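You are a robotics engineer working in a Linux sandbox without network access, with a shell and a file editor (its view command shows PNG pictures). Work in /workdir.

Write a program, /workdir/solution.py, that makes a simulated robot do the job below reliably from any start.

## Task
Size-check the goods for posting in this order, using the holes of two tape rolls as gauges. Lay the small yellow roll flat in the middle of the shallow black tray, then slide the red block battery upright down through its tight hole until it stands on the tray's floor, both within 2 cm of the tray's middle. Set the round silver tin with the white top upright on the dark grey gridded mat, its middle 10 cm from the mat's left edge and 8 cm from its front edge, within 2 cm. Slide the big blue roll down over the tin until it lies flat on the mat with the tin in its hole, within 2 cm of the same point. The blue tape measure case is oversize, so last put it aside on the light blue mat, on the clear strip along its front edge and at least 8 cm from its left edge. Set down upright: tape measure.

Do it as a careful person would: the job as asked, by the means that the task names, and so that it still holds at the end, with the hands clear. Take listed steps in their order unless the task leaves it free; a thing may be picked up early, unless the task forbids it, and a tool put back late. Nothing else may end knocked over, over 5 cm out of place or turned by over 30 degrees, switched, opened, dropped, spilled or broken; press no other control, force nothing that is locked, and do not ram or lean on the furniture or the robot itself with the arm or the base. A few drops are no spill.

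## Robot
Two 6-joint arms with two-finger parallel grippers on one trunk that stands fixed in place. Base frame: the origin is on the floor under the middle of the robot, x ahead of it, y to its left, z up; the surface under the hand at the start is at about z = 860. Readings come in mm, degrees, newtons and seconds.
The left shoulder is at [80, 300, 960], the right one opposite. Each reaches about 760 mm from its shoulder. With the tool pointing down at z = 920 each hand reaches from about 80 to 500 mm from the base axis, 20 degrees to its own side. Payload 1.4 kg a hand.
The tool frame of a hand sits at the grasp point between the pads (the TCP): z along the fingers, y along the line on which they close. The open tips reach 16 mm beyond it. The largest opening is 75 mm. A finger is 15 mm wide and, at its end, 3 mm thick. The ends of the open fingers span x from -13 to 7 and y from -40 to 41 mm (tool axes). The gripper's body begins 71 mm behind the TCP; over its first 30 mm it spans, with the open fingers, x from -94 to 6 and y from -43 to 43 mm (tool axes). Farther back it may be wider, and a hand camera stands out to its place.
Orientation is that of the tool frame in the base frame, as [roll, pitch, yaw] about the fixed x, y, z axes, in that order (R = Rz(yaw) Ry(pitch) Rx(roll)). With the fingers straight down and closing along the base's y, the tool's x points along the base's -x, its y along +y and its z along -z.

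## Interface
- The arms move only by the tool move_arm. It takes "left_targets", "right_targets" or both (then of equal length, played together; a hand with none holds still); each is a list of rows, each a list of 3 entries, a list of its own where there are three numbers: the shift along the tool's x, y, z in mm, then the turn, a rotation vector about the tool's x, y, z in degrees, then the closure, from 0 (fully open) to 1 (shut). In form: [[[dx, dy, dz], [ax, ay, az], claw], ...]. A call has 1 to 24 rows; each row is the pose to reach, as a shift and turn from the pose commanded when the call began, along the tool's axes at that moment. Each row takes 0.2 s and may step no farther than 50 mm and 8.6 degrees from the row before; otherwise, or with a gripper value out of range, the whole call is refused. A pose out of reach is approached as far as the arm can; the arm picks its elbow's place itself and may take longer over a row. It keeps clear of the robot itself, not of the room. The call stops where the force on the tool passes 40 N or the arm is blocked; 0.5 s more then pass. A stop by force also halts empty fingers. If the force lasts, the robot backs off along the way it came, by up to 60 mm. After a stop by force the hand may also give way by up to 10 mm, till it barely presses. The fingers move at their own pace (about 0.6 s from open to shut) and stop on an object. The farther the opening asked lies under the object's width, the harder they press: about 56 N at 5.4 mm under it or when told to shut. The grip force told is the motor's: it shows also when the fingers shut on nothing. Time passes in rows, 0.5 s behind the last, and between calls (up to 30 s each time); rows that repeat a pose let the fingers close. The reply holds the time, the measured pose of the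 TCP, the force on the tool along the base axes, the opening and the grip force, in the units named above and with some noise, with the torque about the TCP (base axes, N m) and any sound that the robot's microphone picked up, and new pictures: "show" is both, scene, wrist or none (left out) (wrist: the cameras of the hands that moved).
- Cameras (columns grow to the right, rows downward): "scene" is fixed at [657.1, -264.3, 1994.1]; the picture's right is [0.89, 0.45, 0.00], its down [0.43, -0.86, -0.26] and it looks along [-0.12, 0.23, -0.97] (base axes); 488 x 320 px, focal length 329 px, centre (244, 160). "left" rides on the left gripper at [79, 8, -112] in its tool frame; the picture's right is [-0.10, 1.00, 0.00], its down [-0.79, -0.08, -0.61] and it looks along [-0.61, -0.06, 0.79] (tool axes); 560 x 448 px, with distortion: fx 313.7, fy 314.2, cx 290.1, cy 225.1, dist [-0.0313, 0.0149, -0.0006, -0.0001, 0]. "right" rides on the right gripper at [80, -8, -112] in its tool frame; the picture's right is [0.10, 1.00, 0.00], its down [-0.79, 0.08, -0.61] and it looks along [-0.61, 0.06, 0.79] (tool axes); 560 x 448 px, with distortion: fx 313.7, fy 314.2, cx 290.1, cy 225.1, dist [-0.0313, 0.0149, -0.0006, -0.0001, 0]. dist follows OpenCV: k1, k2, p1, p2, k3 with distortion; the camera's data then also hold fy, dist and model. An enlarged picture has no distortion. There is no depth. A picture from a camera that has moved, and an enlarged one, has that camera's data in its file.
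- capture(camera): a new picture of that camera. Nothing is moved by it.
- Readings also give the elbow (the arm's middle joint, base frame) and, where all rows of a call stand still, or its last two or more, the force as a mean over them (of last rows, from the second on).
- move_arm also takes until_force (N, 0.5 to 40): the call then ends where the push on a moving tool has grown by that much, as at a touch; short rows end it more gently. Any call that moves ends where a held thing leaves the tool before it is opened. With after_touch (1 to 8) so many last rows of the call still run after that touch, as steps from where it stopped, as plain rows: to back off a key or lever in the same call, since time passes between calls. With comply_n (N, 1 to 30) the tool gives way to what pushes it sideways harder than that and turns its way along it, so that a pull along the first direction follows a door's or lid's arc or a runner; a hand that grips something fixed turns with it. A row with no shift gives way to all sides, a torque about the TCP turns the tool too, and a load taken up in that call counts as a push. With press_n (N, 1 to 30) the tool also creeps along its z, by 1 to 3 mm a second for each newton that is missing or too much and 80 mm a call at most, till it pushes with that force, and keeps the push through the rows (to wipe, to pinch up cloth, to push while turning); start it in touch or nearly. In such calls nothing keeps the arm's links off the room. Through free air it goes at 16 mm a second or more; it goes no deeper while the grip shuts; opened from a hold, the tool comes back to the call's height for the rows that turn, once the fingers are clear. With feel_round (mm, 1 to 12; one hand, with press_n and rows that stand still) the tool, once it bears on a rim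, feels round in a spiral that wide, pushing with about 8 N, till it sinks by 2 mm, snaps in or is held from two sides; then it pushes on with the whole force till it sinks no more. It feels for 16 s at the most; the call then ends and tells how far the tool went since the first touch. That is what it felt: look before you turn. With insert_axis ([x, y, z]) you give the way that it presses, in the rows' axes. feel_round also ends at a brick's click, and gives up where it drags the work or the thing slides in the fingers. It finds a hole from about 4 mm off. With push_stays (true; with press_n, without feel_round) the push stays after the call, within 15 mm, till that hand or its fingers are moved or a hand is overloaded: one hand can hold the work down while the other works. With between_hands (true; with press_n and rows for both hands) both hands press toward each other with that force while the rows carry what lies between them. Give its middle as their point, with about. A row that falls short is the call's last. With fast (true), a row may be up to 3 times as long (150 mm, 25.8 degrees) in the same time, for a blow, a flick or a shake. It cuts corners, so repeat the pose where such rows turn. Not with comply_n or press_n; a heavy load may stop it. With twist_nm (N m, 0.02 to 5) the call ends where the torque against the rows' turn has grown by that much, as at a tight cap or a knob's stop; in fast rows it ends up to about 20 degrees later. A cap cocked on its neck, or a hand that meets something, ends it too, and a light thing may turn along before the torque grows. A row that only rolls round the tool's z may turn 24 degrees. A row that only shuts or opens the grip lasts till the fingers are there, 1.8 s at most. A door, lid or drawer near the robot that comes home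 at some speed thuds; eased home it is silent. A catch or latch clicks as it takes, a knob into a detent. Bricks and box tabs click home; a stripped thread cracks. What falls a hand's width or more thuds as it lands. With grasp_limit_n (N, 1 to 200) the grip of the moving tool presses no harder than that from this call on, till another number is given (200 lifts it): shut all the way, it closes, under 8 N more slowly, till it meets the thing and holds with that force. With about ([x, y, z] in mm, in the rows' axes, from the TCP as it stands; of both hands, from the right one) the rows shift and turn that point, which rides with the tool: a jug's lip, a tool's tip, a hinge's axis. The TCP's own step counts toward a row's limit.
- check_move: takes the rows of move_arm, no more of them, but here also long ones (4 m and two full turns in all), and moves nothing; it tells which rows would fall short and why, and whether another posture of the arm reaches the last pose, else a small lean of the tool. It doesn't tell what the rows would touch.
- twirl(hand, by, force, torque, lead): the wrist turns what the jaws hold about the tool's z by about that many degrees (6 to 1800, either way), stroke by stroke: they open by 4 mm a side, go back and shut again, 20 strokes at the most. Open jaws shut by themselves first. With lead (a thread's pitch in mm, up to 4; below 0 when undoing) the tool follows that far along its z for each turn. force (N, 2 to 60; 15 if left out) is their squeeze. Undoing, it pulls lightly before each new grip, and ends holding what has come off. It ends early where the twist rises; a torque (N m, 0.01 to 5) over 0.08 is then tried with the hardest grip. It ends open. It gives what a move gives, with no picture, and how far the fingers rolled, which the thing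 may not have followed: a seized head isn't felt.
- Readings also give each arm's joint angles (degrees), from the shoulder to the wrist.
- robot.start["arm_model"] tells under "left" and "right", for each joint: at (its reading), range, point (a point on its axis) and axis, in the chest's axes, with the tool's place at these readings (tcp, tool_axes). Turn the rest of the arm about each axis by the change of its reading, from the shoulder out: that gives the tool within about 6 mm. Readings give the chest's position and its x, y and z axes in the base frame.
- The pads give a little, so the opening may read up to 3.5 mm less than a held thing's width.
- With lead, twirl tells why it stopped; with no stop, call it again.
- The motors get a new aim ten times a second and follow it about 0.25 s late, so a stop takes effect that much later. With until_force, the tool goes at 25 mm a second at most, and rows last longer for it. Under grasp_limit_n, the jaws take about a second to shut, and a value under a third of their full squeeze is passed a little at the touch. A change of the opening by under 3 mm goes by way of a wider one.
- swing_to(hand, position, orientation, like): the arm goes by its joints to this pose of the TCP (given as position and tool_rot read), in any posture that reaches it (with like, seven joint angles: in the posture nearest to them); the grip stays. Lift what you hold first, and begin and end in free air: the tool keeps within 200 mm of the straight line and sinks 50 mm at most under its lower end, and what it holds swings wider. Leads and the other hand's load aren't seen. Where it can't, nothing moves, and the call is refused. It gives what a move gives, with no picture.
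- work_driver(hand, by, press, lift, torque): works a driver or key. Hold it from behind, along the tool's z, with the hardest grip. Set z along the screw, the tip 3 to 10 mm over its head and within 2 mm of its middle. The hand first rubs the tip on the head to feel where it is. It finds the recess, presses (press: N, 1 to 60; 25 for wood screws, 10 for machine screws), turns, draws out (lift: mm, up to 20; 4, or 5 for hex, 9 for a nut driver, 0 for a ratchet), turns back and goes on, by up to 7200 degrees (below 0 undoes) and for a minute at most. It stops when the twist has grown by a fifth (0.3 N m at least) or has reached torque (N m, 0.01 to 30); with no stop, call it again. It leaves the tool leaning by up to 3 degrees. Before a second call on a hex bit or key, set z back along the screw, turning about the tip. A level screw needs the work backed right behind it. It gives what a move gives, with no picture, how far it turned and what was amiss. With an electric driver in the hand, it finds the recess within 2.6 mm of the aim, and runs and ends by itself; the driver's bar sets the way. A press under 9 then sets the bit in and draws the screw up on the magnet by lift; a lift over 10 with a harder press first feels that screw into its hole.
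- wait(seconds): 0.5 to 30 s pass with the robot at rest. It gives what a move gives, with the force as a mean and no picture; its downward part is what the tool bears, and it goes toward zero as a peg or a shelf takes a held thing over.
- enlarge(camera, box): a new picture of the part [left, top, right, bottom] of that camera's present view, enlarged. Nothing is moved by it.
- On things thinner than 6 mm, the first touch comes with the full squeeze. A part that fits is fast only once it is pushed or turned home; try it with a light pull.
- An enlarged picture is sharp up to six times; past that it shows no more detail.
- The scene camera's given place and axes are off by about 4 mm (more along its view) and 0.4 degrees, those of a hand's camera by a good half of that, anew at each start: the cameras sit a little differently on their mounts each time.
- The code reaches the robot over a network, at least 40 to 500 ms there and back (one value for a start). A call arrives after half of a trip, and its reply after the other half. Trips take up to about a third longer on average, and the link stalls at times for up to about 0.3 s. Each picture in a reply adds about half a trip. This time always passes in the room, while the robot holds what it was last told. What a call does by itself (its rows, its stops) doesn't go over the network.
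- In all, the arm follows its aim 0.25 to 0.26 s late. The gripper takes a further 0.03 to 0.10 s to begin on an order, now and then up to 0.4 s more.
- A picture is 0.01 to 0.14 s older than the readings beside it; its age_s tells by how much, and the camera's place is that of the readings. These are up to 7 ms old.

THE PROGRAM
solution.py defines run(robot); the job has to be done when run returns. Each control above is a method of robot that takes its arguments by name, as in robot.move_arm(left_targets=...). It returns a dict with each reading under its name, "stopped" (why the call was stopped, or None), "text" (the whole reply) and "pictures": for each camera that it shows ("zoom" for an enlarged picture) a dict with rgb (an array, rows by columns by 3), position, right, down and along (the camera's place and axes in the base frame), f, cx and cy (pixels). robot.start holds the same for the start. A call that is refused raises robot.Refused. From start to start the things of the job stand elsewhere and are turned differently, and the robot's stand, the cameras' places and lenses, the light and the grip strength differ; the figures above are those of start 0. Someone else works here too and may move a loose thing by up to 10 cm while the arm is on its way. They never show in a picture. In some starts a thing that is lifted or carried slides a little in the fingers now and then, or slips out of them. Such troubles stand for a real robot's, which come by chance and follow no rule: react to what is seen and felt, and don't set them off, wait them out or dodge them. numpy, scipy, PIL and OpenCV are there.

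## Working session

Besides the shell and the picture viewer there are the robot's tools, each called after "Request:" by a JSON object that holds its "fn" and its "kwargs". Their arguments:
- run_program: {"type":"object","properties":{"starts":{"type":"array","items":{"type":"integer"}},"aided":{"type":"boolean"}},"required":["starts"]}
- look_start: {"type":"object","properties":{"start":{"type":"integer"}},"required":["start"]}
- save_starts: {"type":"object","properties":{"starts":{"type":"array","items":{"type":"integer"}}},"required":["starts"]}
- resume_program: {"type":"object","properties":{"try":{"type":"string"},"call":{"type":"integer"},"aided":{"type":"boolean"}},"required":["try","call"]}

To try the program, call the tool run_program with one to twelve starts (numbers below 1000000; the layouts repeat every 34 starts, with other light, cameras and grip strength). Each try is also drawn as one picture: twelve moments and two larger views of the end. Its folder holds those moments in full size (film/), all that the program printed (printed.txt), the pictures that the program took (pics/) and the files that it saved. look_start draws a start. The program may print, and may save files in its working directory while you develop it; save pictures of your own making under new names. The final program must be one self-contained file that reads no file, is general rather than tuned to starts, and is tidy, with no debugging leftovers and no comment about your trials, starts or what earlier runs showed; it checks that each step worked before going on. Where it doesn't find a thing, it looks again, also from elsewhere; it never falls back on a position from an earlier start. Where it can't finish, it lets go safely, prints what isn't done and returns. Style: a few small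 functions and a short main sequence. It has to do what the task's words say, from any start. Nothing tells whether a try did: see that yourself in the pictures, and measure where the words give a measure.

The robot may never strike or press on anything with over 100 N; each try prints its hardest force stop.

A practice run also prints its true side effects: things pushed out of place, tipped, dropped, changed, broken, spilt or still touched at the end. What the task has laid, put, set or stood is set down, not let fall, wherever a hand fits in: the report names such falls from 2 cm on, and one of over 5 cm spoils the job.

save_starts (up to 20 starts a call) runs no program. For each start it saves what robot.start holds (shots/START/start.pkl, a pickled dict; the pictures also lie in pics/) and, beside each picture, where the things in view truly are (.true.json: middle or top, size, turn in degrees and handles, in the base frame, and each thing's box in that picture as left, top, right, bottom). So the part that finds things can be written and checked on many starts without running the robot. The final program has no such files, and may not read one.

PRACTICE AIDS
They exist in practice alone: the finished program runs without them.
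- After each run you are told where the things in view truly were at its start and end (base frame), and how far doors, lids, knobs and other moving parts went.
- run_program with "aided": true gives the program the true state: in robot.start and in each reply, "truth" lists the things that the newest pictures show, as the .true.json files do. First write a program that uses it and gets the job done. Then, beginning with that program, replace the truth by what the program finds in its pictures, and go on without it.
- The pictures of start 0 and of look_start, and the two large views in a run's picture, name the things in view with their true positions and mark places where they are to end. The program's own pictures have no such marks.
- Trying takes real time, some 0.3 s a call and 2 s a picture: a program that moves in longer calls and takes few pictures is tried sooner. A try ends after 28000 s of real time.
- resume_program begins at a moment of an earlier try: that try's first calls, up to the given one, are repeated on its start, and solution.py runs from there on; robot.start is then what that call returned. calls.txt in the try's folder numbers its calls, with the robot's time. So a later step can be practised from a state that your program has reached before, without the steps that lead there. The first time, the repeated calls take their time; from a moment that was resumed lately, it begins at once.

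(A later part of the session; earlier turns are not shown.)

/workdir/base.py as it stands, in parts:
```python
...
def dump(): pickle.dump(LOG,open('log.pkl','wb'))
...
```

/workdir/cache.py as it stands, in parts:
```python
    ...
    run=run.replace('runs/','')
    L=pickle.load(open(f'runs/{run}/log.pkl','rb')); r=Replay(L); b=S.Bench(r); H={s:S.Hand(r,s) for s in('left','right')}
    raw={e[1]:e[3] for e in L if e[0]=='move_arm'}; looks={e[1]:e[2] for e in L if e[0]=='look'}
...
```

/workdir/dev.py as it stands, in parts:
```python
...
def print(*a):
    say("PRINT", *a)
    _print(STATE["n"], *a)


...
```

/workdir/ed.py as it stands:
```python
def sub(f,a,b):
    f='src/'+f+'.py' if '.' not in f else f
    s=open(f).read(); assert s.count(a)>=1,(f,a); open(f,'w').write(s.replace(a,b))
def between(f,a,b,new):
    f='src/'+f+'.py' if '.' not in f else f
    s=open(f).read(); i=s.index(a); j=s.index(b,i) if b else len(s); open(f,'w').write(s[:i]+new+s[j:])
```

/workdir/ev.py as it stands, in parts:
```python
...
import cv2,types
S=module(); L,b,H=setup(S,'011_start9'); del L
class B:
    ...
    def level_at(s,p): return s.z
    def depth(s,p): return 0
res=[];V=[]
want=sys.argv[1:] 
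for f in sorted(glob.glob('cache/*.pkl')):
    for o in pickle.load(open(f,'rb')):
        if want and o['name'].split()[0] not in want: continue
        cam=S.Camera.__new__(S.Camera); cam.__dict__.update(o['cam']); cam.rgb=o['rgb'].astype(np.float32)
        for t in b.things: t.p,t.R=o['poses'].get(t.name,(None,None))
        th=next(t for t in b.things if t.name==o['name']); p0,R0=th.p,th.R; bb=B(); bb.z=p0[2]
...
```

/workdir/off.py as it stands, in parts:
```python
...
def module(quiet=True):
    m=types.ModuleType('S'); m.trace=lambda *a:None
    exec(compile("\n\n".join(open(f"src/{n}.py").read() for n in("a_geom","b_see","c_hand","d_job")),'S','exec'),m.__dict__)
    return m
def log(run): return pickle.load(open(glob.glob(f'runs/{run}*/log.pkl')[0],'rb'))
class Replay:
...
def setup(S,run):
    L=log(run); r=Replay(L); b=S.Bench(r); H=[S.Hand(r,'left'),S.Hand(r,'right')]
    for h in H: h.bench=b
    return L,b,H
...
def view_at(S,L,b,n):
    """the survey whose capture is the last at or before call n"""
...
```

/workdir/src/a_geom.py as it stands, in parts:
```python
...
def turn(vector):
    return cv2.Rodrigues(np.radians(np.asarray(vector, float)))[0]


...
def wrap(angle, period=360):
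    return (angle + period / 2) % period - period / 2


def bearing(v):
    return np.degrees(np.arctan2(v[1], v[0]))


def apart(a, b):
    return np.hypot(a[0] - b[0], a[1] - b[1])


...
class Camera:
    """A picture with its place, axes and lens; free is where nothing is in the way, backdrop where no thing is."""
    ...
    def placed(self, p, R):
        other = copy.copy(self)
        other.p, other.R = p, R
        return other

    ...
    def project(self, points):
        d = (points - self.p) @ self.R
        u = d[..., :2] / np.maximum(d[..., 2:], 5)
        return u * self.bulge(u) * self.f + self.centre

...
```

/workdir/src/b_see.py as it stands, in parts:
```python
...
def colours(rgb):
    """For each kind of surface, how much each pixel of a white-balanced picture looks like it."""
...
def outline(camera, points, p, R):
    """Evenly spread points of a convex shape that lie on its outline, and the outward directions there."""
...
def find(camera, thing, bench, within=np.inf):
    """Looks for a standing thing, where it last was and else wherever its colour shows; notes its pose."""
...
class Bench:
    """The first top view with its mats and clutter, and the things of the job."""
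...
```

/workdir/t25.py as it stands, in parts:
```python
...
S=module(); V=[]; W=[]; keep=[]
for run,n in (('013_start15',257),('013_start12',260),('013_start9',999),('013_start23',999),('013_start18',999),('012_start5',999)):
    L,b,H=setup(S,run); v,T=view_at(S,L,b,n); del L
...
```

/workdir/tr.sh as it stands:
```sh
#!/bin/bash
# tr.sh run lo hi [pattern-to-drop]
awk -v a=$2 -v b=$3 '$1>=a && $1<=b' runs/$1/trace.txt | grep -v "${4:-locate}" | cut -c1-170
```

Request:
{"fn": "run_program", "kwargs": {"starts": [53,21,40,15,12,20], "aided": true}}

```text
start 53: the program ran to its end; ended at 590 s after 398 calls; force stops 0; side effects: none; picture: runs/017_start53/film.png
truly, at the start (base frame, mm): insulating tape middle [472.0, -138.0, 869.0], turned 5.0 degrees; antistatic tray top [480.0, -10.0, 863.0], turned -90.0 degrees; block battery middle [396.0, -200.0, 884.0], turned 145.0 degrees; alcohol pad tin middle [461.0, 289.0, 871.0], turned -6.0 degrees; gridded bench mat middle [794.0, 63.0, 861.0], turned -90.0 degrees; masking tape middle [483.0, 160.0, 872.0], turned 89.0 degrees; tape measure middle [467.0, -394.0, 893.0], turned 143.0 degrees; blue mat front top [627.0, -25.0, 864.0], turned -90.0 degrees; fine screwdriver middle [571.0, -376.0, 865.0], turned 92.0 degrees; fine screwdriver middle [588.0, -380.0, 865.0], turned 90.0 degrees; fine screwdriver middle [605.0, -384.0, 865.0], turned 88.0 degrees; solder reel middle [642.0, -405.0, 873.0], turned -90.0 degrees; antistatic tray middle [480.0, -10.0, 871.0], turned -90.0 degrees; four-port controller board middle [676.0, 76.0, 882.0], turned -90.0 degrees; iron cord middle [697.0, -524.0, 867.0]; card loader board middle [690.0, -63.0, 882.0], turned -88.0 degrees
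truly, at the end (base frame, mm): insulating tape middle [482.0, -14.0, 873.0], turned -11.0 degrees; antistatic tray top [480.0, -10.0, 863.0], turned -90.0 degrees; block battery middle [483.0, -11.0, 888.0], turned 148.0 degrees; alcohol pad tin middle [649.0, 257.0, 873.0], turned 15.0 degrees; gridded bench mat middle [794.0, 63.0, 861.0], turned -90.0 degrees; masking tape middle [649.0, 261.0, 874.0], turned 114.0 degrees; tape measure middle [631.0, -119.0, 897.0], turned -107.0 degrees; blue mat front top [627.0, -25.0, 864.0], turned -90.0 degrees; cleaning cloth middle [418.0, 768.0, 861.0], its own corners [[332.0, 843.0, 861.0], [343.0, 686.0, 861.0], [500.0, 695.0, 861.0], [489.0, 852.0, 861.0]], 100% lying open; antistatic brush middle [590.0, 620.0, 868.0], turned 0.0 degrees
truly, parts that move: disc hub turns from 0 (shut) to 360 (open) degrees: -0 at the start, -0 to -0 on the way, -0 at the end; fan push switch slides from 0 (shut) to 3 (open) mm: -0 at the start, -0 to -0 on the way, -0 at the end; fan rotor turns from 0 (shut) to 360 (open) degrees: 0 at the start, 0 to 0 on the way, 0 at the end; reset lever turns from 0 (shut) to 22 (open) degrees: -0 at the start, -0 to -0 on the way, -0 at the end; voltage dial turns from 0 (shut) to 240 (open) degrees: 0 at the start, 0 to 0 on the way, 0 at the end
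98 the battery does not seem to be where it was
122 the battery was missed
147 the left arm was stopped: stopped in row 10 (left hand): the held thing left the tool; the commanded pose is now the measured one
306 the left arm was stopped: stopped in row 14 (left hand): the held thing left the tool; the commanded pose is now the measured one
398 all things are in place
calls 398 clock 588.2 cpu 128

start 21: the program ran to its end; ended at 428 s after 212 calls; force stops 0; side effects: none; picture: runs/017_start21/film.png
truly, at the start (base frame, mm): insulating tape middle [507.0, -173.0, 869.0], turned -94.0 degrees; antistatic tray top [480.0, -10.0, 863.0], turned -90.0 degrees; block battery middle [402.0, -301.0, 884.0], turned 173.0 degrees; alcohol pad tin middle [506.0, 294.0, 871.0], turned 175.0 degrees; gridded bench mat middle [794.0, 63.0, 861.0], turned -90.0 degrees; masking tape middle [480.0, 180.0, 872.0], turned -90.0 degrees; tape measure middle [462.0, -287.0, 893.0], turned 94.0 degrees; blue mat front top [627.0, -25.0, 864.0], turned -90.0 degrees; supply lead plug middle [638.0, 400.0, 863.0], turned -90.0 degrees; fine screwdriver middle [571.0, -376.0, 865.0], turned 92.0 degrees; fine screwdriver middle [588.0, -380.0, 865.0], turned 90.0 degrees; fine screwdriver middle [605.0, -384.0, 865.0], turned 88.0 degrees; reset lever middle [670.0, 129.0, 894.0], turned to -0.0 degrees (shut 0.0, open 22.0); antistatic tray middle [480.0, -10.0, 871.0], turned -90.0 degrees; four-port controller board middle [676.0, 76.0, 882.0], turned -90.0 degrees; solder reel middle [642.0, -405.0, 873.0], turned -90.0 degrees
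truly, at the end (base frame, mm): insulating tape middle [482.0, -10.0, 873.0], turned -89.0 degrees; antistatic tray top [480.0, -10.0, 863.0], turned -90.0 degrees; block battery middle [482.0, -10.0, 888.0], turned -145.0 degrees; alcohol pad tin middle [650.0, 260.0, 873.0], turned -173.0 degrees; gridded bench mat middle [794.0, 63.0, 861.0], turned -90.0 degrees; masking tape middle [647.0, 257.0, 874.0], turned -78.0 degrees; tape measure middle [631.0, -125.0, 897.0], turned -130.0 degrees; blue mat front top [627.0, -25.0, 864.0], turned -90.0 degrees
truly, parts that move: reset lever turns from 0 (shut) to 22 (open) degrees: -0 at the start, -0 to -0 on the way, -0 at the end; disc hub turns from 0 (shut) to 360 (open) degrees: -0 at the start, -0 to -0 on the way, -0 at the end; fan push switch slides from 0 (shut) to 3 (open) mm: -0 at the start, -0 to -0 on the way, -0 at the end; fan rotor turns from 0 (shut) to 360 (open) degrees: 0 at the start, 0 to 0 on the way, 0 at the end
212 all things are in place
calls 212 clock 419.8 cpu 73

start 40: the program ran to its end; ended at 407 s after 234 calls; force stops 0; side effects: none; picture: runs/017_start40/film.png
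truly, at the start (base frame, mm): insulating tape middle [479.0, -156.0, 869.0], turned 114.0 degrees; antistatic tray top [480.0, -10.0, 863.0], turned -90.0 degrees; block battery middle [422.0, -249.0, 884.0], turned 174.0 degrees; alcohol pad tin middle [527.0, 353.0, 871.0], turned -124.0 degrees; gridded bench mat middle [794.0, 63.0, 861.0], turned -90.0 degrees; masking tape middle [488.0, 164.0, 872.0], turned 14.0 degrees; tape measure middle [508.0, -377.0, 893.0], turned -57.0 degrees; blue mat front top [627.0, -25.0, 864.0], turned -90.0 degrees; fine screwdriver middle [571.0, -376.0, 865.0], turned 92.0 degrees; fine screwdriver middle [588.0, -380.0, 865.0], turned 90.0 degrees; fine screwdriver middle [605.0, -384.0, 865.0], turned 88.0 degrees; reset lever middle [670.0, 129.0, 894.0], turned to -0.0 degrees (shut 0.0, open 22.0); antistatic tray middle [480.0, -10.0, 871.0], turned -90.0 degrees; four-port controller board middle [676.0, 76.0, 882.0], turned -90.0 degrees; solder reel middle [642.0, -405.0, 873.0], turned -90.0 degrees; supply lead middle [716.0, 499.0, 863.0]
truly, at the end (base frame, mm): insulating tape middle [481.0, -9.0, 873.0], turned 115.0 degrees; block battery middle [482.0, -8.0, 888.0], turned -146.0 degrees; alcohol pad tin middle [649.0, 262.0, 873.0], turned -132.0 degrees; gridded bench mat middle [794.0, 63.0, 861.0], turned -90.0 degrees; masking tape middle [647.0, 268.0, 874.0], turned 26.0 degrees; tape measure middle [629.0, -121.0, 897.0], turned 71.0 degrees; blue mat front top [627.0, -25.0, 864.0], turned -90.0 degrees; cleaning cloth middle [418.0, 768.0, 861.0], its own corners [[332.0, 843.0, 861.0], [343.0, 686.0, 861.0], [500.0, 695.0, 861.0], [489.0, 852.0, 861.0]], 100% lying open
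truly, parts that move: reset lever turns from 0 (shut) to 22 (open) degrees: -0 at the start, -0 to -0 on the way, -0 at the end; disc hub turns from 0 (shut) to 360 (open) degrees: -0 at the start, -0 to -0 on the way, 0 at the end; fan push switch slides from 0 (shut) to 3 (open) mm: -0 at the start, -0 to -0 on the way, -0 at the end; fan rotor turns from 0 (shut) to 360 (open) degrees: 0 at the start, 0 to 0 on the way, 0 at the end
234 all things are in place
calls 234 clock 399.0 cpu 71

start 15: the program ran to its end; ended at 294 s after 203 calls; force stops 0; side effects: none; picture: runs/017_start15/film.png
truly, at the start (base frame, mm): insulating tape middle [491.0, -178.0, 869.0], turned -58.0 degrees; antistatic tray top [480.0, -10.0, 863.0], turned -90.0 degrees; block battery middle [520.0, -262.0, 884.0], turned -177.0 degrees; alcohol pad tin middle [462.0, 319.0, 871.0], turned -160.0 degrees; gridded bench mat middle [794.0, 63.0, 861.0], turned -90.0 degrees; masking tape middle [465.0, 158.0, 872.0], turned -8.0 degrees; tape measure middle [445.0, -334.0, 893.0], turned -51.0 degrees; blue mat front top [627.0, -25.0, 864.0], turned -90.0 degrees; fine screwdriver middle [571.0, -376.0, 865.0], turned 92.0 degrees; fine screwdriver middle [588.0, -380.0, 865.0], turned 90.0 degrees; fine screwdriver middle [605.0, -384.0, 865.0], turned 88.0 degrees; antistatic tray middle [480.0, -10.0, 871.0], turned -90.0 degrees; four-port controller board middle [676.0, 76.0, 882.0], turned -90.0 degrees; solder reel middle [642.0, -405.0, 873.0], turned -90.0 degrees; antistatic brush middle [590.0, 620.0, 868.0], turned 0.0 degrees; supply lead middle [716.0, 499.0, 863.0]
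truly, at the end (base frame, mm): insulating tape middle [480.0, -7.0, 873.0], turned -55.0 degrees; antistatic tray top [480.0, -10.0, 863.0], turned -90.0 degrees; block battery middle [481.0, -5.0, 888.0], turned -145.0 degrees; alcohol pad tin middle [648.0, 261.0, 873.0], turned -166.0 degrees; gridded bench mat middle [794.0, 63.0, 861.0], turned -90.0 degrees; masking tape middle [646.0, 266.0, 874.0], turned 5.0 degrees; tape measure middle [635.0, -128.0, 897.0], turned 66.0 degrees; blue mat front top [627.0, -25.0, 864.0], turned -90.0 degrees; cleaning cloth middle [418.0, 768.0, 861.0], its own corners [[332.0, 843.0, 861.0], [343.0, 686.0, 861.0], [500.0, 695.0, 861.0], [489.0, 852.0, 861.0]], 100% lying open
truly, parts that move: disc hub turns from 0 (shut) to 360 (open) degrees: -0 at the start, -0 to -0 on the way, 0 at the end; fan push switch slides from 0 (shut) to 3 (open) mm: -0 at the start, -0 to -0 on the way, -0 at the end; reset lever turns from 0 (shut) to 22 (open) degrees: -0 at the start, -0 to -0 on the way, -0 at the end; fan rotor turns from 0 (shut) to 360 (open) degrees: 0 at the start, 0 to 0 on the way, 0 at the end
203 all things are in place
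calls 203 clock 292.6 cpu 65

start 12: the program ran to its end; ended at 328 s after 220 calls; force stops 0; side effects: none; picture: runs/017_start12/film.png
truly, at the start (base frame, mm): insulating tape middle [497.0, -145.0, 869.0], turned 95.0 degrees; antistatic tray top [480.0, -10.0, 863.0], turned -90.0 degrees; block battery middle [445.0, -226.0, 884.0], turned 6.0 degrees; alcohol pad tin middle [468.0, 282.0, 871.0], turned 171.0 degrees; gridded bench mat middle [794.0, 63.0, 861.0], turned -90.0 degrees; masking tape middle [480.0, 180.0, 872.0], turned -90.0 degrees; tape measure middle [509.0, -336.0, 893.0], turned -8.0 degrees; blue mat front top [627.0, -25.0, 864.0], turned -90.0 degrees; fine screwdriver middle [571.0, -376.0, 865.0], turned 92.0 degrees; fine screwdriver middle [588.0, -380.0, 865.0], turned 90.0 degrees; fine screwdriver middle [605.0, -384.0, 865.0], turned 88.0 degrees; supply lead plug middle [638.0, 400.0, 863.0], turned -90.0 degrees; solder reel middle [642.0, -405.0, 873.0], turned -90.0 degrees; green test board middle [685.0, -335.0, 865.0], turned -86.0 degrees; antistatic tray middle [480.0, -10.0, 871.0], turned -90.0 degrees; reset lever middle [670.0, 129.0, 894.0], turned to -0.0 degrees (shut 0.0, open 22.0)
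truly, at the end (base frame, mm): insulating tape middle [484.0, -6.0, 873.0], turned 80.0 degrees; antistatic tray top [480.0, -10.0, 863.0], turned -90.0 degrees; block battery middle [485.0, -5.0, 888.0], turned 36.0 degrees; alcohol pad tin middle [647.0, 260.0, 873.0], turned -146.0 degrees; gridded bench mat middle [794.0, 63.0, 861.0], turned -90.0 degrees; masking tape middle [647.0, 264.0, 874.0], turned -78.0 degrees; tape measure middle [633.0, -124.0, 898.0], turned 67.0 degrees; blue mat front top [627.0, -25.0, 864.0], turned -90.0 degrees
truly, parts that move: reset lever turns from 0 (shut) to 22 (open) degrees: -0 at the start, -0 to -0 on the way, -0 at the end; disc hub turns from 0 (shut) to 360 (open) degrees: -0 at the start, -0 to -0 on the way, -0 at the end; fan rotor turns from 0 (shut) to 360 (open) degrees: 0 at the start, 0 to 0 on the way, 0 at the end; fan push switch slides from 0 (shut) to 3 (open) mm: -0 at the start, -0 to -0 on the way, -0 at the end
220 all things are in place
calls 220 clock 325.6 cpu 66

start 20: the program ran to its end; ended at 487 s after 318 calls; force stops 0; side effects: none; picture: runs/017_start20/film.png
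truly, at the start (base frame, mm): insulating tape middle [476.0, -175.0, 869.0], turned -45.0 degrees; antistatic tray top [480.0, -10.0, 863.0], turned -90.0 degrees; block battery middle [520.0, -266.0, 884.0], turned 46.0 degrees; alcohol pad tin middle [472.0, 349.0, 871.0], turned -99.0 degrees; gridded bench mat middle [794.0, 63.0, 861.0], turned -90.0 degrees; masking tape middle [454.0, 151.0, 872.0], turned -175.0 degrees; tape measure middle [485.0, -331.0, 893.0], turned -156.0 degrees; blue mat front top [627.0, -25.0, 864.0], turned -90.0 degrees; fine screwdriver middle [571.0, -376.0, 865.0], turned 92.0 degrees; fine screwdriver middle [588.0, -380.0, 865.0], turned 90.0 degrees; fine screwdriver middle [605.0, -384.0, 865.0], turned 88.0 degrees; supply lead plug middle [638.0, 400.0, 863.0], turned -90.0 degrees; solder reel middle [642.0, -405.0, 873.0], turned -90.0 degrees; green test board middle [685.0, -335.0, 865.0], turned -86.0 degrees; antistatic tray middle [480.0, -10.0, 871.0], turned -90.0 degrees; four-port controller board middle [676.0, 76.0, 882.0], turned -90.0 degrees
truly, at the end (base frame, mm): insulating tape middle [485.0, -7.0, 873.0], turned -42.0 degrees; block battery middle [486.0, -6.0, 888.0], turned 34.0 degrees; alcohol pad tin middle [648.0, 260.0, 873.0], turned -109.0 degrees; gridded bench mat middle [794.0, 63.0, 861.0], turned -90.0 degrees; masking tape middle [649.0, 265.0, 874.0], turned -158.0 degrees; tape measure middle [631.0, -121.0, 897.0], turned -108.0 degrees; blue mat front top [627.0, -25.0, 864.0], turned -90.0 degrees
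truly, parts that move: disc hub turns from 0 (shut) to 360 (open) degrees: -0 at the start, -0 to -0 on the way, -0 at the end; fan push switch slides from 0 (shut) to 3 (open) mm: -0 at the start, -0 to -0 on the way, -0 at the end; reset lever turns from 0 (shut) to 22 (open) degrees: -0 at the start, -0 to -0 on the way, -0 at the end; fan rotor turns from 0 (shut) to 360 (open) degrees: 0 at the start, 0 to 0 on the way, 0 at the end
190 the left arm was stopped: stopped in row 1 (left hand): the held thing left the tool; the commanded pose is now the measured one
217 the left arm was stopped: stopped in row 1 (left hand): the held thing left the tool; the commanded pose is now the measured one
318 all things are in place
calls 318 clock 483.4 cpu 120
```

```bash
cd /workdir; ./tr.sh 017_start53 92 175 | cut -c1-150; echo; ./tr.sh 017_start53 296 330 | cut -c1-150
```

```text
  94 find battery 0.53 [473.1   6.9 863. ] 105 map-true [-9.9 10.9 -1. ] yaw 126.0 tilt 0
  94 plan battery [(74.0, 'r', 30, 15), (75.0, 'l', 30, -75), (76.0, 'r', 25, 15)]
  97     at [460.    4.9 956.6] [14.9 30.3] err [0.5 1.6 1.1] [ 0.2 -0.2 -0.1] F [-1.0, -1.3, 0.7] w 74.5 J3 64
  98 look right fix shift [-10.5   0.6  -3.7] twist [0.5 1.7 3.2]
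  98 find battery 0.41 [484.6   4.3 863. ] -51 map-true [ 1.6  8.3 -1. ] yaw 126.0 tilt 0
  98 PRINT the battery does not seem to be where it was
 101     at [ 459.     4.7 1001.6] [14.9 30.7] err [-1.8 -0.9  0.1] [ 0.1 -0.1 -0. ] F [-5.5, -4.8, -2.8] w 74.5 J3 51
 102     at [ 400.7 -301.1 1002.4] [-0.4  9.6] err [ 0.7 -1.1  2.4] [-0.1  0.4 -0.4] F [3.1, 0.2, 1.4] w 74.5 J3 78
 103     at [ 150.7 -597.6  999.3] [-72.4   9.5] err [ 0.7  2.4 -0.7] [ 0.6 -0.  -0.4] F [1.8, -2.7, 2.4] w 74.5 J3 89
 112 find battery 0.54 [473.   7. 863.] 105 map-true [-10.  11.  -1.] yaw 126.0 tilt 0
 112 plan battery [(74.0, 'r', 30, 15), (75.0, 'l', 30, -75), (76.0, 'r', 25, 15)]
 115     at [457.5   5.3 956.3] [15.6 29.9] err [-2.1  2.   0.9] [0.  0.1 0.2] F [-3.4, -3.5, -1.0] w 74.5 J3 64
 116 look right fix shift [-10.3   0.5  -3.5] twist [0.4 1.8 3.3]
 116 find battery 0.40 [484.4   4.5 863. ] 75 map-true [ 1.4  8.5 -1. ] yaw 126.0 tilt 0
 117     at [469.9   4.  936. ] [15.4 30.2] err [ 0.7 -1.9  0.5] [-0.1 -0.2  0. ] F [-1.5, -0.5, 1.1] w 74.5 J3 66
 118 look right fix shift [-11.4   1.5  -3.5] twist [0.5 1.8 3.2]
 118 find battery 0.36 [486.2   5.1 863. ] 132 map-true [ 3.2  9.1 -1. ] yaw 126.0 tilt 0
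 119     at [468.8   4.7 929.5] [15.5 29.7] err [-0.3 -1.2 -2. ] [-0.1  0.3  0.1] F [1.9, 2.2, 2.5] w 74.5 J3 66
 120     at [468.    6.5 902.3] [15.4 29.8] err [-1.1  0.6 -3.7] [-0.1  0.2 -0. ] F [0.8, -0.5, 1.3] w 74.5 J3 72
 121     at [468.7   4.3 903.8] [15.3 29.7] err [-0.4 -1.6 -2.2] [-0.2  0.3 -0.1] F [2.8, 4.0, -0.2] w 74.5 J3 72
 122 PRINT the battery was missed
 125     at [470.6   5.3 950.9] [15.3 30.2] err [1.9 1.1 1.9] [ 0.3 -0.4  0. ] F [2.4, 3.7, 1.2] w 44.3 J3 62
 126     at [ 401.8 -300.8  998.2] [-0.1  9.8] err [ 1.8 -0.8 -1.8] [-0.3  0.2 -0.1] F [4.2, 0.3, 1.7] w 44.3 J3 79
 127     at [ 149.5 -601.2 1001. ] [-72.2  10.5] err [-0.5 -1.2  1. ] [-0.4 -0.5 -0.2] F [1.1, -3.0, 2.1] w 44.3 J3 89
 136 find yellow roll 0.98 [473.9   5.8 863. ] -70 map-true [-7.1  5.8 -1. ] yaw -25.0 tilt 0
 136 find battery 0.57 [472.5   7.4 863. ] 26 map-true [-8.5  8.4 -1. ] yaw 125.0 tilt 0
 136 plan tin [(9.0, 'l', 40, -1), (9.0, 'l', 35, -1), (13.0, 'l', 45, -1)]
 138     at [440.6 299.6 932.3] [ 0.1 35.6] err [2.1 4.1 3.2] [-0.  -0.6  0.8] F [3.7, 0.2, 2.1] w 75.0 J3 117
 139 look left fix shift [ -8.7   7.4 -11.3] twist [-1.9  5.3 -0.4]
 139 find tin 1.00 [453.1 296.1 860. ] 0 map-true [-7.9  7.1  0. ] yaw -6.0 tilt 0
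 140     at [448.1 292.6 906.4] [-1.2 39.7] err [-0.4 -2.9 -2.7] [-0.1  0.3 -0.5] F [3.4, 1.7, 1.6] w 75.0 J3 126
 141 look left fix shift [ -7.4   7.8 -15.8] twist [-1.8  5.4 -0.6]
 141 find tin 0.97 [452.6 295.8 860. ] 0 map-true [-8.4  6.8  0. ] yaw -6.0 tilt 0
 142     at [448.2 294.5 904.9] [-1. 40.] err [-0.3 -1.  -0.2] [ 0.1  0.  -0.3] F [-0.7, 1.3, -1.1] w 75.0 J3 127
 143     at [448.9 295.1 880.7] [-0.6 40. ] err [ 0.4 -0.4 -0.9] [0.2 0.  0. ] F [-1.0, 0.8, 1.9] w 75.0 J3 130
 145 look left fix shift [ -7.4   7.7 -14.5] twist [-1.7  5.3 -0.6]
 145   load foot [454.4 294.7 860.5] map-true [-6.6  7.7  0.5] tilt 0
 145 hold [10.8  0.  19.7] up [-37.    0.  -43.8] width 58.7
 146     at [445.5 295.3 898.1] [-0.4 39.1] err [-3.7  0.5 -4. ] [-0.   1.1  0.1] F [0.5, 0.0, -3.0] w 58.3 J3 127
 146 travel bulge 0 foot height 20
 147 STOP stopped in row 10 (left hand): the held thing left the tool; the commanded pose is now the measured one | ['clock: 227.6', 'stopped in row 1
 147 PRINT the left arm was stopped: stopped in row 10 (left hand): the held thing left the tool; the commanded pose is now the measured one
 149     at [537.5 284.2 947.4] [-2.  39.6] err [-0.3 -0.3  1.8] [0. 0. 0.] F [0.0, 0.5, -1.5] w 0.0 J3 97
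 150     at [ 399.1  298.1 1003. ] [-0.1 10.3] err [-0.9 -1.9  3. ] [-0.2 -0.3 -0.1] F [-2.0, -0.2, -2.3] w 0.0 J3 82
 151     at [ 149.8  597.7 1001. ] [71.8 10.2] err [-0.2 -2.3  1. ] [ 0.  -0.4 -0.2] F [2.5, 3.8, 3.5] w 0.0 J3 93
 160 find battery 0.56 [472.5   7.2 863. ] 26 map-true [-8.5  8.2 -1. ] yaw 125.0 tilt 0
 160 find tin 0.97 [490.2 287.5 860. ] 0 map-true [-6.8  6.5  0. ] yaw 2.0 tilt 0
 160 plan tin [(7.0, 'l', 35, -17), (10.0, 'l', 40, -17), (15.0, 'l', 45, -17)]
 162     at [474.4 293.7 927. ] [-16.8  34.8] err [-1.9  2.  -2.6] [-0.1  0.3 -0.2] F [-1.9, -1.0, 1.6] w 74.8 J3 109
 163 look left fix shift [ -8.    6.3 -13. ] twist [-0.4  5.5 -1.7]
 163 find tin 1.00 [489.5 288.6 860. ] 0 map-true [-7.5  7.6  0. ] yaw 2.0 tilt 0
 164     at [484.7 287.4 906.8] [-16.6  34.8] err [-1.1 -1.4 -2.8] [-0.1  0.3  0. ] F [-2.3, 0.3, 1.6] w 74.8 J3 111
 165 look left fix shift [ -8.    7.2 -12.9] twist [-0.4  5.6 -1.5]
 165 find tin 1.00 [489.5 288.8 860. ] 0 map-true [-7.5  7.8  0. ] yaw 2.0 tilt 0
 166     at [485.8 288.  880.7] [-16.9  34.7] err [-0.  -0.8 -1.3] [ 0.   0.3 -0.2] F [-0.6, 0.4, 1.7] w 74.8 J3 114
 168 look left fix shift [ -8.1   7.3 -13. ] twist [-0.4  5.6 -1.5]
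 168   load foot [490.1 286.8 858.5] map-true [-6.9  6.8 -1.5] tilt 0
 168 hold [ 8.1  0.  19.4] up [-32.6   0.  -47.1] width 58.5
 169     at [482.7 288.5 895.1] [-16.4  33.6] err [-3.1  0.5 -5.4] [-0.   1.2  0.1] F [0.1, -0.4, -3.9] w 58.5 J3 112
 170     at [485.6 288.8 900.3] [-16.6  34.3] err [-0.2  0.8 -0.2] [ 0.1  0.4 -0.2] F [-1.1, -0.1, -3.1] w 58.5 J3 111
 170 travel bulge 0 foot height 20
 171     at [638.1 266.7 903. ] [-3.6 35.3] err [ 0.1 -3.   2.5] [-0.  -0.6 -0.7] F [-7.2, -0.3, -2.4] w 58.5 J3 61
 172 look left fix shift [ -8.7   6.7 -14.8] twist [-1.7  5.7 -0.4]
 172   load foot [642.1 266.3 880.8] map-true [-6.9  7.3  0.8] tilt 2
 173     at [638.1 265.9 898.4] [-3.4 35. ] err [ 0.5 -0.1  0.1] [-0.   0.3  0.3] F [2.7, 2.0, 1.8] w 58.5 J3 60
 174     at [637.3 266.2 893.9] [-3.4 34.9] err [-0.8  0.3 -1.5] [0.  0.1 0. ] F [1.2, 0.2, 1.6] w 58.5 J3 61
 175     at [634.5 266.6 884.5] [-3.5 34.2] err [-2.8  0.4 -6.4] [-0.   0.7 -0.1] F [1.7, -0.8, 0.3] w 58.5 J3 63

 296     at [456.4 121.9 910.8] [-18.1  34.9] err [-1.  -1.  -0.8] [ 0.2  0.1 -0.3] F [-1.4, 0.2, 2.8] w 46.0 J3 108
 297 look left fix shift [ -6.2  13.4 -13.9] twist [-2.2  5.2  0.2]
 297 find blue roll 0.92 [476.1 166.5 860. ] 0 map-true [-6.9  6.5  0. ] yaw 89.0 tilt 0
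 298     at [457.5 122.7 907. ] [-18.   34.9] err [ 0.1 -0.3 -0.5] [ 0.1  0.1 -0.2] F [2.0, -1.3, 2.5] w 46.0 J3 108
 299     at [457.8 125.1 886.4] [-17.2  35.1] err [ 0.4  2.1 -2.1] [ 0.1 -0.1  0.6] F [-2.3, 1.6, 1.3] w 46.0 J3 111
 300     at [455.3 123.1 886.7] [-17.8  34.7] err [-2.1  0.1 -1.8] [ 0.3  0.2 -0. ] F [-0.6, -0.2, 0.3] w 46.0 J3 111
 301     at [456.6 123.7 887.4] [-17.8  34.8] err [-0.8  0.7 -1.1] [0.2 0.2 0. ] F [-2.2, 0.5, -1.5] w 46.0 J3 111
 303 look left fix shift [ -5.6  14.6 -14. ] twist [-2.2  5.4  0.1]
 303   load foot [475.6 167.8 858.6] map-true [-7.4  7.8 -1.4] tilt 0
 303 fit blue roll 0.88 [476.7 166.5 860. ] lean [-0.4  0.6] map-true [-6.3  6.5  0. ] tilt 0
 303 hold [10.7 46.1 25.6] up [-32.1   0.6 -47.5] width 15.9
 304     at [453.7 125.8 902.8] [-17.8  33.7] err [-3.4  1.4 -4.3] [ 0.2  0.9 -0.1] F [-0.2, 0.8, -3.5] w 15.9 J3 109
 304 travel bulge 0 foot height 35
 305     at [452.5 126.  916.2] [-17.8  33.3] err [-1.2  0.2 -2.6] [ 0.2  0.4 -0. ] F [0.0, 0.1, -4.7] w 15.9 J3 106
 306 STOP stopped in row 14 (left hand): the held thing left the tool; the commanded pose is now the measured one | ['clock: 456.7', 'stopped in row 1
 306 PRINT the left arm was stopped: stopped in row 14 (left hand): the held thing left the tool; the commanded pose is now the measured one
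 308     at [570.7 182.1 974.6] [-18.5  35.3] err [-1.9  0.7  6.2] [-0.2 -0.8  0.1] F [-0.7, 0.8, -0.4] w 0.1 J3 69
 309     at [ 400.4  300.4 1006.7] [ 0.2 10.1] err [0.4 0.4 6.7] [-0.  -0.1  0.2] F [5.2, -0.3, 2.0] w 0.1 J3 81
 310     at [146.7 596.8 997.6] [71.9  9.6] err [-3.3 -3.2 -2.4] [-0.5 -0.4 -0.1] F [3.1, 5.2, 1.2] w 0.1 J3 95
 319 find blue roll 0.99 [550.1 193.5 860. ] 0 map-true [-5.9  7.5  1. ] yaw 87.0 tilt 2
 319 plan blue roll [(7.0, 'l', 35, -12), (7.0, 'l', 35, -12), (8.0, 'l', 40, -12)]
 321     at [542.4 241.9 933.5] [-12.3  35.1] err [-3.4 -0.6  1.9] [-0.3 -0.1 -0. ] F [-3.1, 2.4, 1.9] w 46.1 J3 91
 322 look left fix shift [ -7.6   8.9 -13.6] twist [-1.6  5.7 -1. ]
 322 find blue roll 0.71 [550.8 191.6 860. ] 0 map-true [-5.2  5.6  1. ] yaw 87.0 tilt 2
 323     at [556.6 240.1 910.9] [-12.3  34.9] err [ 1.  -0.2 -0.7] [-0.   0.1 -0. ] F [-4.2, 0.4, -0.7] w 46.1 J3 90
 324 look left fix shift [ -8.4   5.9 -13.8] twist [-1.1  5.8 -0.7]
 324 find blue roll 0.73 [550.6 191.3 860. ] 0 map-true [-5.4  5.3  1. ] yaw 87.0 tilt 2
 325     at [556.9 238.6 907.8] [-12.3  35.2] err [ 1.3 -1.7  0.2] [ 0.3 -0.3 -0.1] F [4.8, -0.2, 1.5] w 46.1 J3 91
 326     at [554.2 239.6 905. ] [-12.4  34.6] err [-1.4 -0.7 -2.6] [ 0.2  0.4 -0.1] F [4.6, -1.2, -0.2] w 46.1 J3 91
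 327     at [558.  240.3 890.1] [-12.1  35.2] err [ 2.4 -0.   1.5] [-0.  -0.2  0.1] F [0.1, -0.7, 2.0] w 46.1 J3 93
 328     at [553.2 240.7 882.9] [-12.1  34.6] err [-2.4  0.4 -5.7] [-0.1  0.4  0.1] F [6.0, -1.4, 0.7] w 46.1 J3 94
 329     at [552.9 241.  884.2] [-12.2  34.4] err [-2.7  0.7 -4.4] [-0.   0.6  0. ] F [6.0, -0.8, -0.5] w 46.1 J3 94
 330     at [554.6 240.4 887.6] [-12.2  34.9] err [-1.   0.1 -1. ] [-0.1  0.1  0. ] F [2.9, -0.1, -1.1] w 46.1 J3 94
```

```bash
cd /workdir; ./tr.sh 017_start20 178 245 | cut -c1-150
```

```text
 179 plan blue roll [(9.0, 'l', 40, -21), (10.0, 'l', 40, -36), (11.0, 'l', 35, -21)]
 181     at [457.5 196.5 930.8] [-21.2  34.8] err [-0.5  0.3 -0.3] [-0.1  0.3 -0. ] F [0.2, 0.3, 1.9] w 46.1 J3 110
 182 look left fix shift [-0.1 -0.2 -4.2] twist [-1.4  2.2  1.2]
 182 find blue roll 0.96 [455.6 146.5 860. ] 0 map-true [ 1.6 -4.5  0. ] yaw -175.0 tilt 0
 183     at [467.6 191.5 911.3] [-21.   40.1] err [ 0.3 -1.1  0.1] [-0.3 -0.   0.1] F [-2.3, 2.3, 0.5] w 46.1 J3 117
 184 look left fix shift [ 0.3 -0.4 -5.2] twist [-1.4  2.2  1.3]
 184 find blue roll 0.94 [455.8 146.2 860. ] 0 map-true [ 1.8 -4.8  0. ] yaw -175.0 tilt 0
 185     at [468.6 193.1 908.3] [-21.   40.2] err [1.3 0.5 1.1] [-0.3 -0.1  0.2] F [1.5, -0.8, 2.8] w 46.1 J3 118
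 186     at [466.6 192.1 887.6] [-21.2  40.1] err [-0.7 -0.5 -0.6] [-0.1 -0.1 -0.1] F [0.0, 0.3, 2.4] w 46.1 J3 121
 188 look left fix shift [ 0.4 -0.2 -5. ] twist [-1.5  2.3  1.2]
 188   load foot [454.6 146.8 859.7] map-true [-0.4 -4.2 -0.3] tilt 0
 188 fit blue roll 0.99 [457.7 145.5 860. ] lean [-0.5  0.1] map-true [ 2.7 -5.5  0. ] tilt 0
 188 hold [ 11.4 -47.1  26.8] up [-36.6  -0.  -44.1] width 17.9
 189     at [466.1 192.2 908.6] [-21.4  40. ] err [-0.7 -0.3  0.8] [ 0.2  0.  -0.2] F [0.6, -0.9, -3.1] w 0.0 J3 118
 189 travel bulge 0 foot height 36
 190 STOP stopped in row 1 (left hand): the held thing left the tool; the commanded pose is now the measured one | ['clock: 288.7', 'stopped in row 1 
 190 PRINT the left arm was stopped: stopped in row 1 (left hand): the held thing left the tool; the commanded pose is now the measured one
 192     at [465.2 193.2 952.8] [-21.2  39.7] err [-1.2  0.7 -1.1] [0.1 0.3 0.1] F [-0.2, 0.4, -3.7] w 0.0 J3 111
 193     at [398.7 299.5 999. ] [-0.1  9.8] err [-1.3 -0.5 -1. ] [-0.1  0.2 -0.1] F [-3.7, -1.0, -2.4] w 0.0 J3 83
 194     at [ 151.5  603.3 1002.9] [71.8 10.6] err [1.5 3.3 2.9] [ 0.6 -0.1 -0.2] F [2.3, 2.2, 2.2] w 0.0 J3 89
 207 find blue roll 1.00 [451.  147.3 860. ] -21 map-true [ 1.  -3.7  0. ] yaw -175.0 tilt 0
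 207 plan blue roll [(9.0, 'l', 40, -21), (9.0, 'l', 35, -21), (12.0, 'l', 40, -36)]
 209     at [452.4 196.5 927.1] [-21.   34.5] err [-1.6 -0.1 -4. ] [0.1 0.5 0.3] F [0.1, -0.1, 2.6] w 45.4 J3 112
 210 look left fix shift [-0.   0.  -4.2] twist [-1.4  2.2  1.3]
 210 find blue roll 0.97 [451.7 146.7 860. ] -21 map-true [ 1.7 -4.3  0. ] yaw -175.0 tilt 0
 211     at [462.7 193.7 907.2] [-21.4  39.6] err [-0.7  0.8 -3.9] [ 0.   0.4 -0.1] F [0.2, -0.6, 1.7] w 45.4 J3 119
 212 look left fix shift [-0.3 -1.8 -4.9] twist [-1.3  2.3  1.4]
 212 find blue roll 0.92 [451.9 146.4 860. ] -21 map-true [ 1.9 -4.6  0. ] yaw -175.0 tilt 0
 213     at [461.4 193.2 885.4] [-21.3  39.7] err [-1.9  0.3 -2.7] [0.2 0.3 0. ] F [0.0, -0.3, 2.6] w 45.4 J3 122
 215 look left fix shift [-0.1 -2.  -4.7] twist [-1.2  2.3  1.4]
 215   load foot [449.  147.4 857. ] map-true [ 0.  -4.6 -3. ] tilt 0
 215 fit blue roll 0.98 [452.2 146.1 860. ] lean [-0.5  0.2] map-true [ 3.2 -5.9  0. ] tilt 0
 215 hold [  9.6 -47.   24.7] up [-36.1  -0.1 -44.5] width 18.5
 216     at [459.8 194.6 905.1] [-21.2  39.4] err [-1.8  1.6  0. ] [-0.   0.2  0.1] F [-0.1, -1.0, -1.8] w 0.0 J3 119
 216 travel bulge 0 foot height 36
 217 STOP stopped in row 1 (left hand): the held thing left the tool; the commanded pose is now the measured one | ['clock: 337.4', 'stopped in row 1 
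 217 PRINT the left arm was stopped: stopped in row 1 (left hand): the held thing left the tool; the commanded pose is now the measured one
 219     at [458.6 193.9 949.4] [-21.3  39.3] err [-1.3 -0.2 -0.8] [0.1 0.2 0. ] F [-0.2, 0.7, -2.8] w 0.0 J3 113
 220     at [ 399.2  298.9 1000.2] [0.2 9.7] err [-0.8 -1.1  0.2] [0.1 0.3 0.2] F [-2.5, -0.1, -1.6] w 0.0 J3 83
 221     at [ 147.4  601.  1001.8] [72.  10.6] err [-2.6  1.   1.8] [ 0.5 -0.3  0. ] F [0.7, 3.2, 0.4] w 0.0 J3 90
 234 find blue roll 1.00 [444.2 149.9 860. ] -21 map-true [ 1.2 -4.1  0. ] yaw -176.0 tilt 0
 234 plan blue roll [(9.0, 'l', 40, -21), (10.0, 'l', 35, -21), (10.0, 'l', 40, -21)]
 236     at [447.8 199.5 928.4] [-21.2  34.9] err [ 0.6  0.3 -2.8] [0.1 0.1 0.1] F [0.8, 0.9, 1.3] w 46.5 J3 114
 237 look left fix shift [-0.1  0.1 -4. ] twist [-1.4  2.3  1.2]
 237 find blue roll 0.95 [444.7 149.4 860. ] -21 map-true [ 1.7 -4.6  0. ] yaw -176.0 tilt 0
 238     at [457.6 194.5 910. ] [-21.6  39.9] err [ 1.  -1.  -1.1] [-0.2  0.2 -0.3] F [0.4, 0.0, 1.8] w 46.5 J3 120
 239 look left fix shift [ 0.2 -0.2 -4.8] twist [-1.4  2.3  1.3]
 239 find blue roll 0.92 [445.  148.9 860. ] -21 map-true [ 2.  -5.1  0. ] yaw -176.0 tilt 0
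 240     at [455.6 195.1 885.6] [-21.5  39.6] err [-0.9 -0.4 -2.5] [ 0.1  0.4 -0.2] F [0.0, 0.1, 1.0] w 46.5 J3 123
 242 look left fix shift [ 0.2 -0.6 -4.6] twist [-1.4  2.3  1.3]
 242   load foot [443.4 149.7 857.5] map-true [-0.6 -4.3 -2.5] tilt 0
 242 fit blue roll 0.95 [446.5 148.4 860. ] lean [-0.5  0.1] map-true [ 2.5 -5.6  0. ] tilt 0
 242 hold [ 10.  -47.1  25. ] up [-36.1  -0.1 -44.5] width 18.3
 243     at [452.4 195.4 900.3] [-21.2  38.3] err [-3.4 -0.  -5.3] [ 0.3  1.3 -0.1] F [-0.4, -0.6, -3.1] w 18.2 J3 121
 244     at [455.9 195.4 906.2] [-21.1  39.6] err [ 0.1 -0.   0.6] [ 0.  0. -0.] F [2.8, -1.3, -1.5] w 18.2 J3 121
 244 travel bulge 0 foot height 36
 245     at [452.6 196.1 911.5] [-21.1  39. ] err [-3.3  0.7 -2.7] [ 0.2  0.6 -0. ] F [-0.4, -0.2, -3.0] w 18.2 J3 120
```

```bash
cd /workdir; cat > t27.py <<'P'
# caches crops of the final survey round the battery + first view, for several runs
from off import *
import cv2,os
S=module(); V=[]
for run,n in (('017_start53',94),('017_start21',999),('013_start23',999),('013_start17',999),('012_start5',999),('017_start12',999)):
    L,b,H=setup(S,run); v,T=view_at(S,L,b,n); del L
    S.find(v,b.yellow,b); c=v.project(b.yellow.p).astype(int); S.find(v,b.battery,b)
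    cut=lambda im: cv2.resize(np.clip(im[c[1]-40:c[1]+40,c[0]-40:c[0]+40],0,255).astype(np.uint8),None,fx=3,fy=3,interpolation=cv2.INTER_CUBIC)
    k=S.colours(v.rgb); m=cut(np.dstack([k['red']*255]*3))
    t=b.battery
    for u in v.project(S.outline(v,t.face,t.p,t.R)[0]@t.R.T+t.p)[::2]: cv2.circle(m,tuple(((u-c+40.5)*3).astype(int).tolist()),1,(0,255,0),-1)
    V.append(np.vstack([cut(v.rgb[:,:,::-1]*1.2),m]))
cv2.imwrite('v/a.png',np.hstack(V))
P
python3 t27.py
```

```text
(no output)
```

View /workdir/v/a.png

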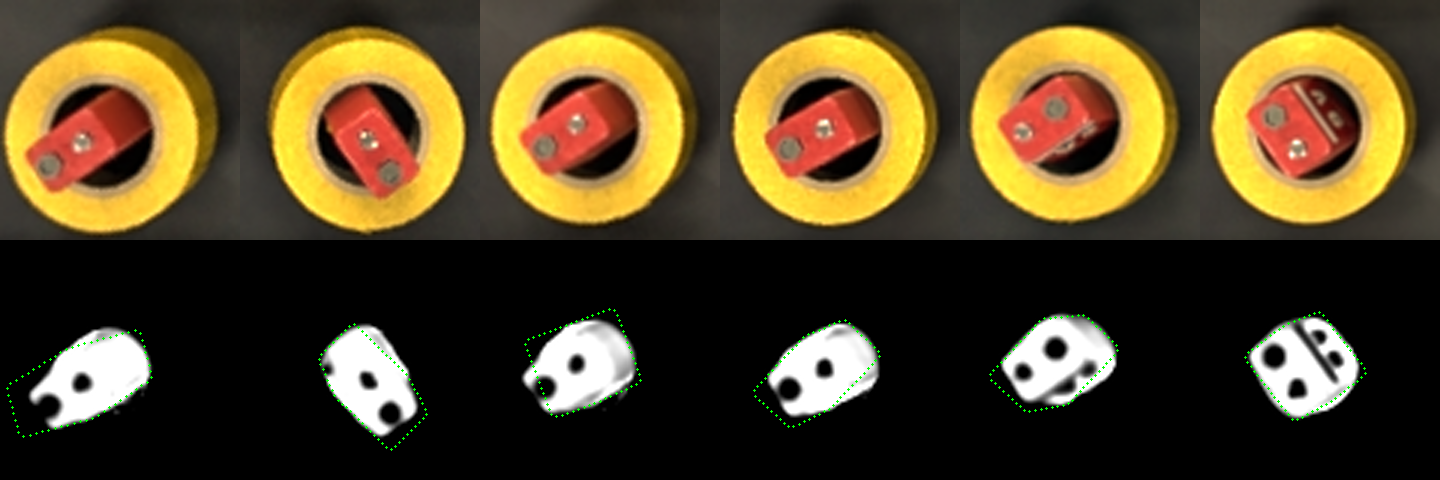

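```bash
cd /workdir; cat > t28.py <<'P'
# cache: small crops for battery evaluation (first view, final survey)
from off import *
import os
S=module(); out=[]
for run in sorted(glob.glob('runs/01[237]_*')):
    run=run[5:]; L=pickle.load(open(f'runs/{run}/log.pkl','rb')); b=S.Bench(Replay(L))
    T0={}
    for e in L:
        T0.update({t['name']:t for t in e[3].get('truth') or [] if 'centre' in t})
        if e[0]=='capture': break
    v,T=view_at(S,L,b,9999); del L
    def crop(v,p):
        c=v.project(p).astype(int)-60; w=v.placed(v.p,v.R); w.rgb=v.rgb[c[1]:c[1]+120,c[0]:c[0]+120].copy(); w.free=np.ones((120,120),bool); w.centre=v.centre-c; w.backdrop=0; return w.__dict__
    if 'block battery' in T0: out.append((run,'first',crop(b.view,b.battery.p),b.battery.p,T0['block battery']['yaw']))
    S.find(v,b.yellow,b)
    if 'block battery' in T and 'insulating tape' in T:
        p=b.yellow.p+np.append(np.subtract(T['block battery']['centre'],T['insulating tape']['centre'])[:2],0)
        out.append((run,'last',crop(v,p),p,T['block battery']['yaw']))
pickle.dump(out,open('cache2_bat.pkl','wb'))
P
python3 t28.py; python3 cache.py runs/012_start{11,14,22,5,6,7,8} runs/013_start{16,17,18,19,23,24,25,9} runs/017_* | grep -v "\[\]"; ls cache | wc -l
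```

```text
31
```

```bash
cd /workdir; python3 - <<'P'
from ed import *
sub('ev.py','''    def depth(s,p): return 0''','''    blue_mat=(np.array([2000,0,0.]),0,np.array([1.,0,0]))
    def is_vacant(s,p,t): return True''')
sub('ev.py',"cam.rgb=o['rgb'].astype(np.float32)","cam.rgb=o['rgb'].astype(np.float32); cam.backdrop=0")
sub('ev.py',"t.p,t.R=o['poses'].get(t.name,(None,None))","t.p,t.R=o['poses'].get(t.name,(None,None)); t.seen=t.p is not None")
P
cat > ev3.py <<'P'
# battery finds under alternative red measures
from off import *
import cv2
S=module(); L,b,H=setup(S,'011_start9'); del L
class B:
    things=[]; blue_mat=(np.array([2000,0,0.]),0,np.array([1.,0,0]))
    def level_at(s,p): return s.z
    def is_vacant(s,p,t): return True
D=[]
for run,kind,d,p,yaw in pickle.load(open('cache2_bat.pkl','rb')):
    cam=S.Camera.__new__(S.Camera); cam.__dict__.update(d); D.append((kind,run,cam,p,S.turn(yaw*S.UP)))
for f in sorted(glob.glob('cache/*.pkl')):
    for o in pickle.load(open(f,'rb')):
        if o['name']=='battery' and o['poses']['battery'][0][2]==860:
            cam=S.Camera.__new__(S.Camera); cam.__dict__.update(o['cam']); cam.rgb=o['rgb'].astype(np.float32); cam.backdrop=0; D.append(('wrist',o['run'],cam,*o['poses']['battery']))
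def over(v,a,b): return np.clip((v-a)/(b-a),0,1)
old=S.colours
def variant(fn):
    def c(rgb):
        r,g,bl=np.moveaxis(cv2.GaussianBlur(rgb,(0,0),0.7)+4,-1,0); return {'red':fn(r,g,bl)}
    return c
for name,fn in [('old',None)]+[(s,eval('lambda r,g,b:'+s)) for s in sys.argv[1:]]:
    S.colours=variant(fn) if fn else old; res={}
    for kind,run,cam,p,R in D:
        t=b.battery; t.p,t.R=p,R; bb=B(); bb.z=p[2]; got=[]; S.trace=lambda k,*a: got.append(a)
        S.find(cam,t,bb,130); _,sc,q,Q=got[-1][:4]
        res.setdefault(kind,[]).append((sc,S.apart(p,q),abs(S.wrap(S.bearing(Q[:,0])-S.bearing(R[:,0]),180))))
    print(name)
    for k,v in res.items():
        v=np.array(v); print('  ',k,len(v),'score min/p10/med %.2f %.2f %.2f'%tuple(np.percentile(v[:,0],[0,10,50])),'off med/p90/max %.1f %.1f %.1f'%tuple(np.percentile(v[:,1],[50,90,100])),'yaw %.0f %.0f %.0f'%tuple(np.percentile(v[:,2],[50,90,100])))
P
python3 ev3.py 'over((r-g)/(r+40),.26,.48)' 'over((r-g)/(r+60),.24,.44)' 'over((r-g)/(r+20),.3,.54)' 'over((r-g-.15*(g-b))/(r+40),.2,.46)'
```

```text
old
   first 26 score min/p10/med 0.79 0.82 0.93 off med/p90/max 0.0 0.0 0.1 yaw 1 2 3
   last 26 score min/p10/med 0.59 0.59 0.71 off med/p90/max 1.4 2.6 3.1 yaw 11 16 74
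   wrist 51 score min/p10/med 0.62 0.76 0.82 off med/p90/max 0.9 1.4 9.1 yaw 1 1 3
over((r-g)/(r+40),.26,.48)
   first 26 score min/p10/med 0.69 0.80 0.92 off med/p90/max 0.1 0.4 0.7 yaw 1 3 5
   last 26 score min/p10/med 0.65 0.70 0.77 off med/p90/max 0.9 3.0 4.0 yaw 1 5 6
   wrist 51 score min/p10/med 0.36 0.72 0.80 off med/p90/max 1.1 1.7 9.5 yaw 0 2 7
over((r-g)/(r+60),.24,.44)
   first 26 score min/p10/med 0.63 0.79 0.90 off med/p90/max 0.2 0.5 0.8 yaw 1 3 5
   last 26 score min/p10/med 0.62 0.68 0.77 off med/p90/max 1.0 3.3 4.2 yaw 1 6 8
   wrist 51 score min/p10/med 0.53 0.72 0.80 off med/p90/max 1.2 1.8 9.5 yaw 1 1 3
over((r-g)/(r+20),.3,.54)
   first 26 score min/p10/med 0.70 0.77 0.91 off med/p90/max 0.1 0.5 3.2 yaw 1 3 4
   last 26 score min/p10/med 0.67 0.71 0.76 off med/p90/max 0.9 2.7 3.8 yaw 3 6 7
   wrist 51 score min/p10/med 0.41 0.70 0.80 off med/p90/max 1.0 1.6 9.4 yaw 1 1 4
over((r-g-.15*(g-b))/(r+40),.2,.46)
   first 26 score min/p10/med 0.81 0.85 0.94 off med/p90/max 0.1 0.3 1.7 yaw 1 1 2
   last 26 score min/p10/med 0.72 0.74 0.79 off med/p90/max 0.8 2.3 3.5 yaw 3 5 7
   wrist 51 score min/p10/med 0.62 0.75 0.82 off med/p90/max 1.0 1.7 9.5 yaw 1 1 2
```

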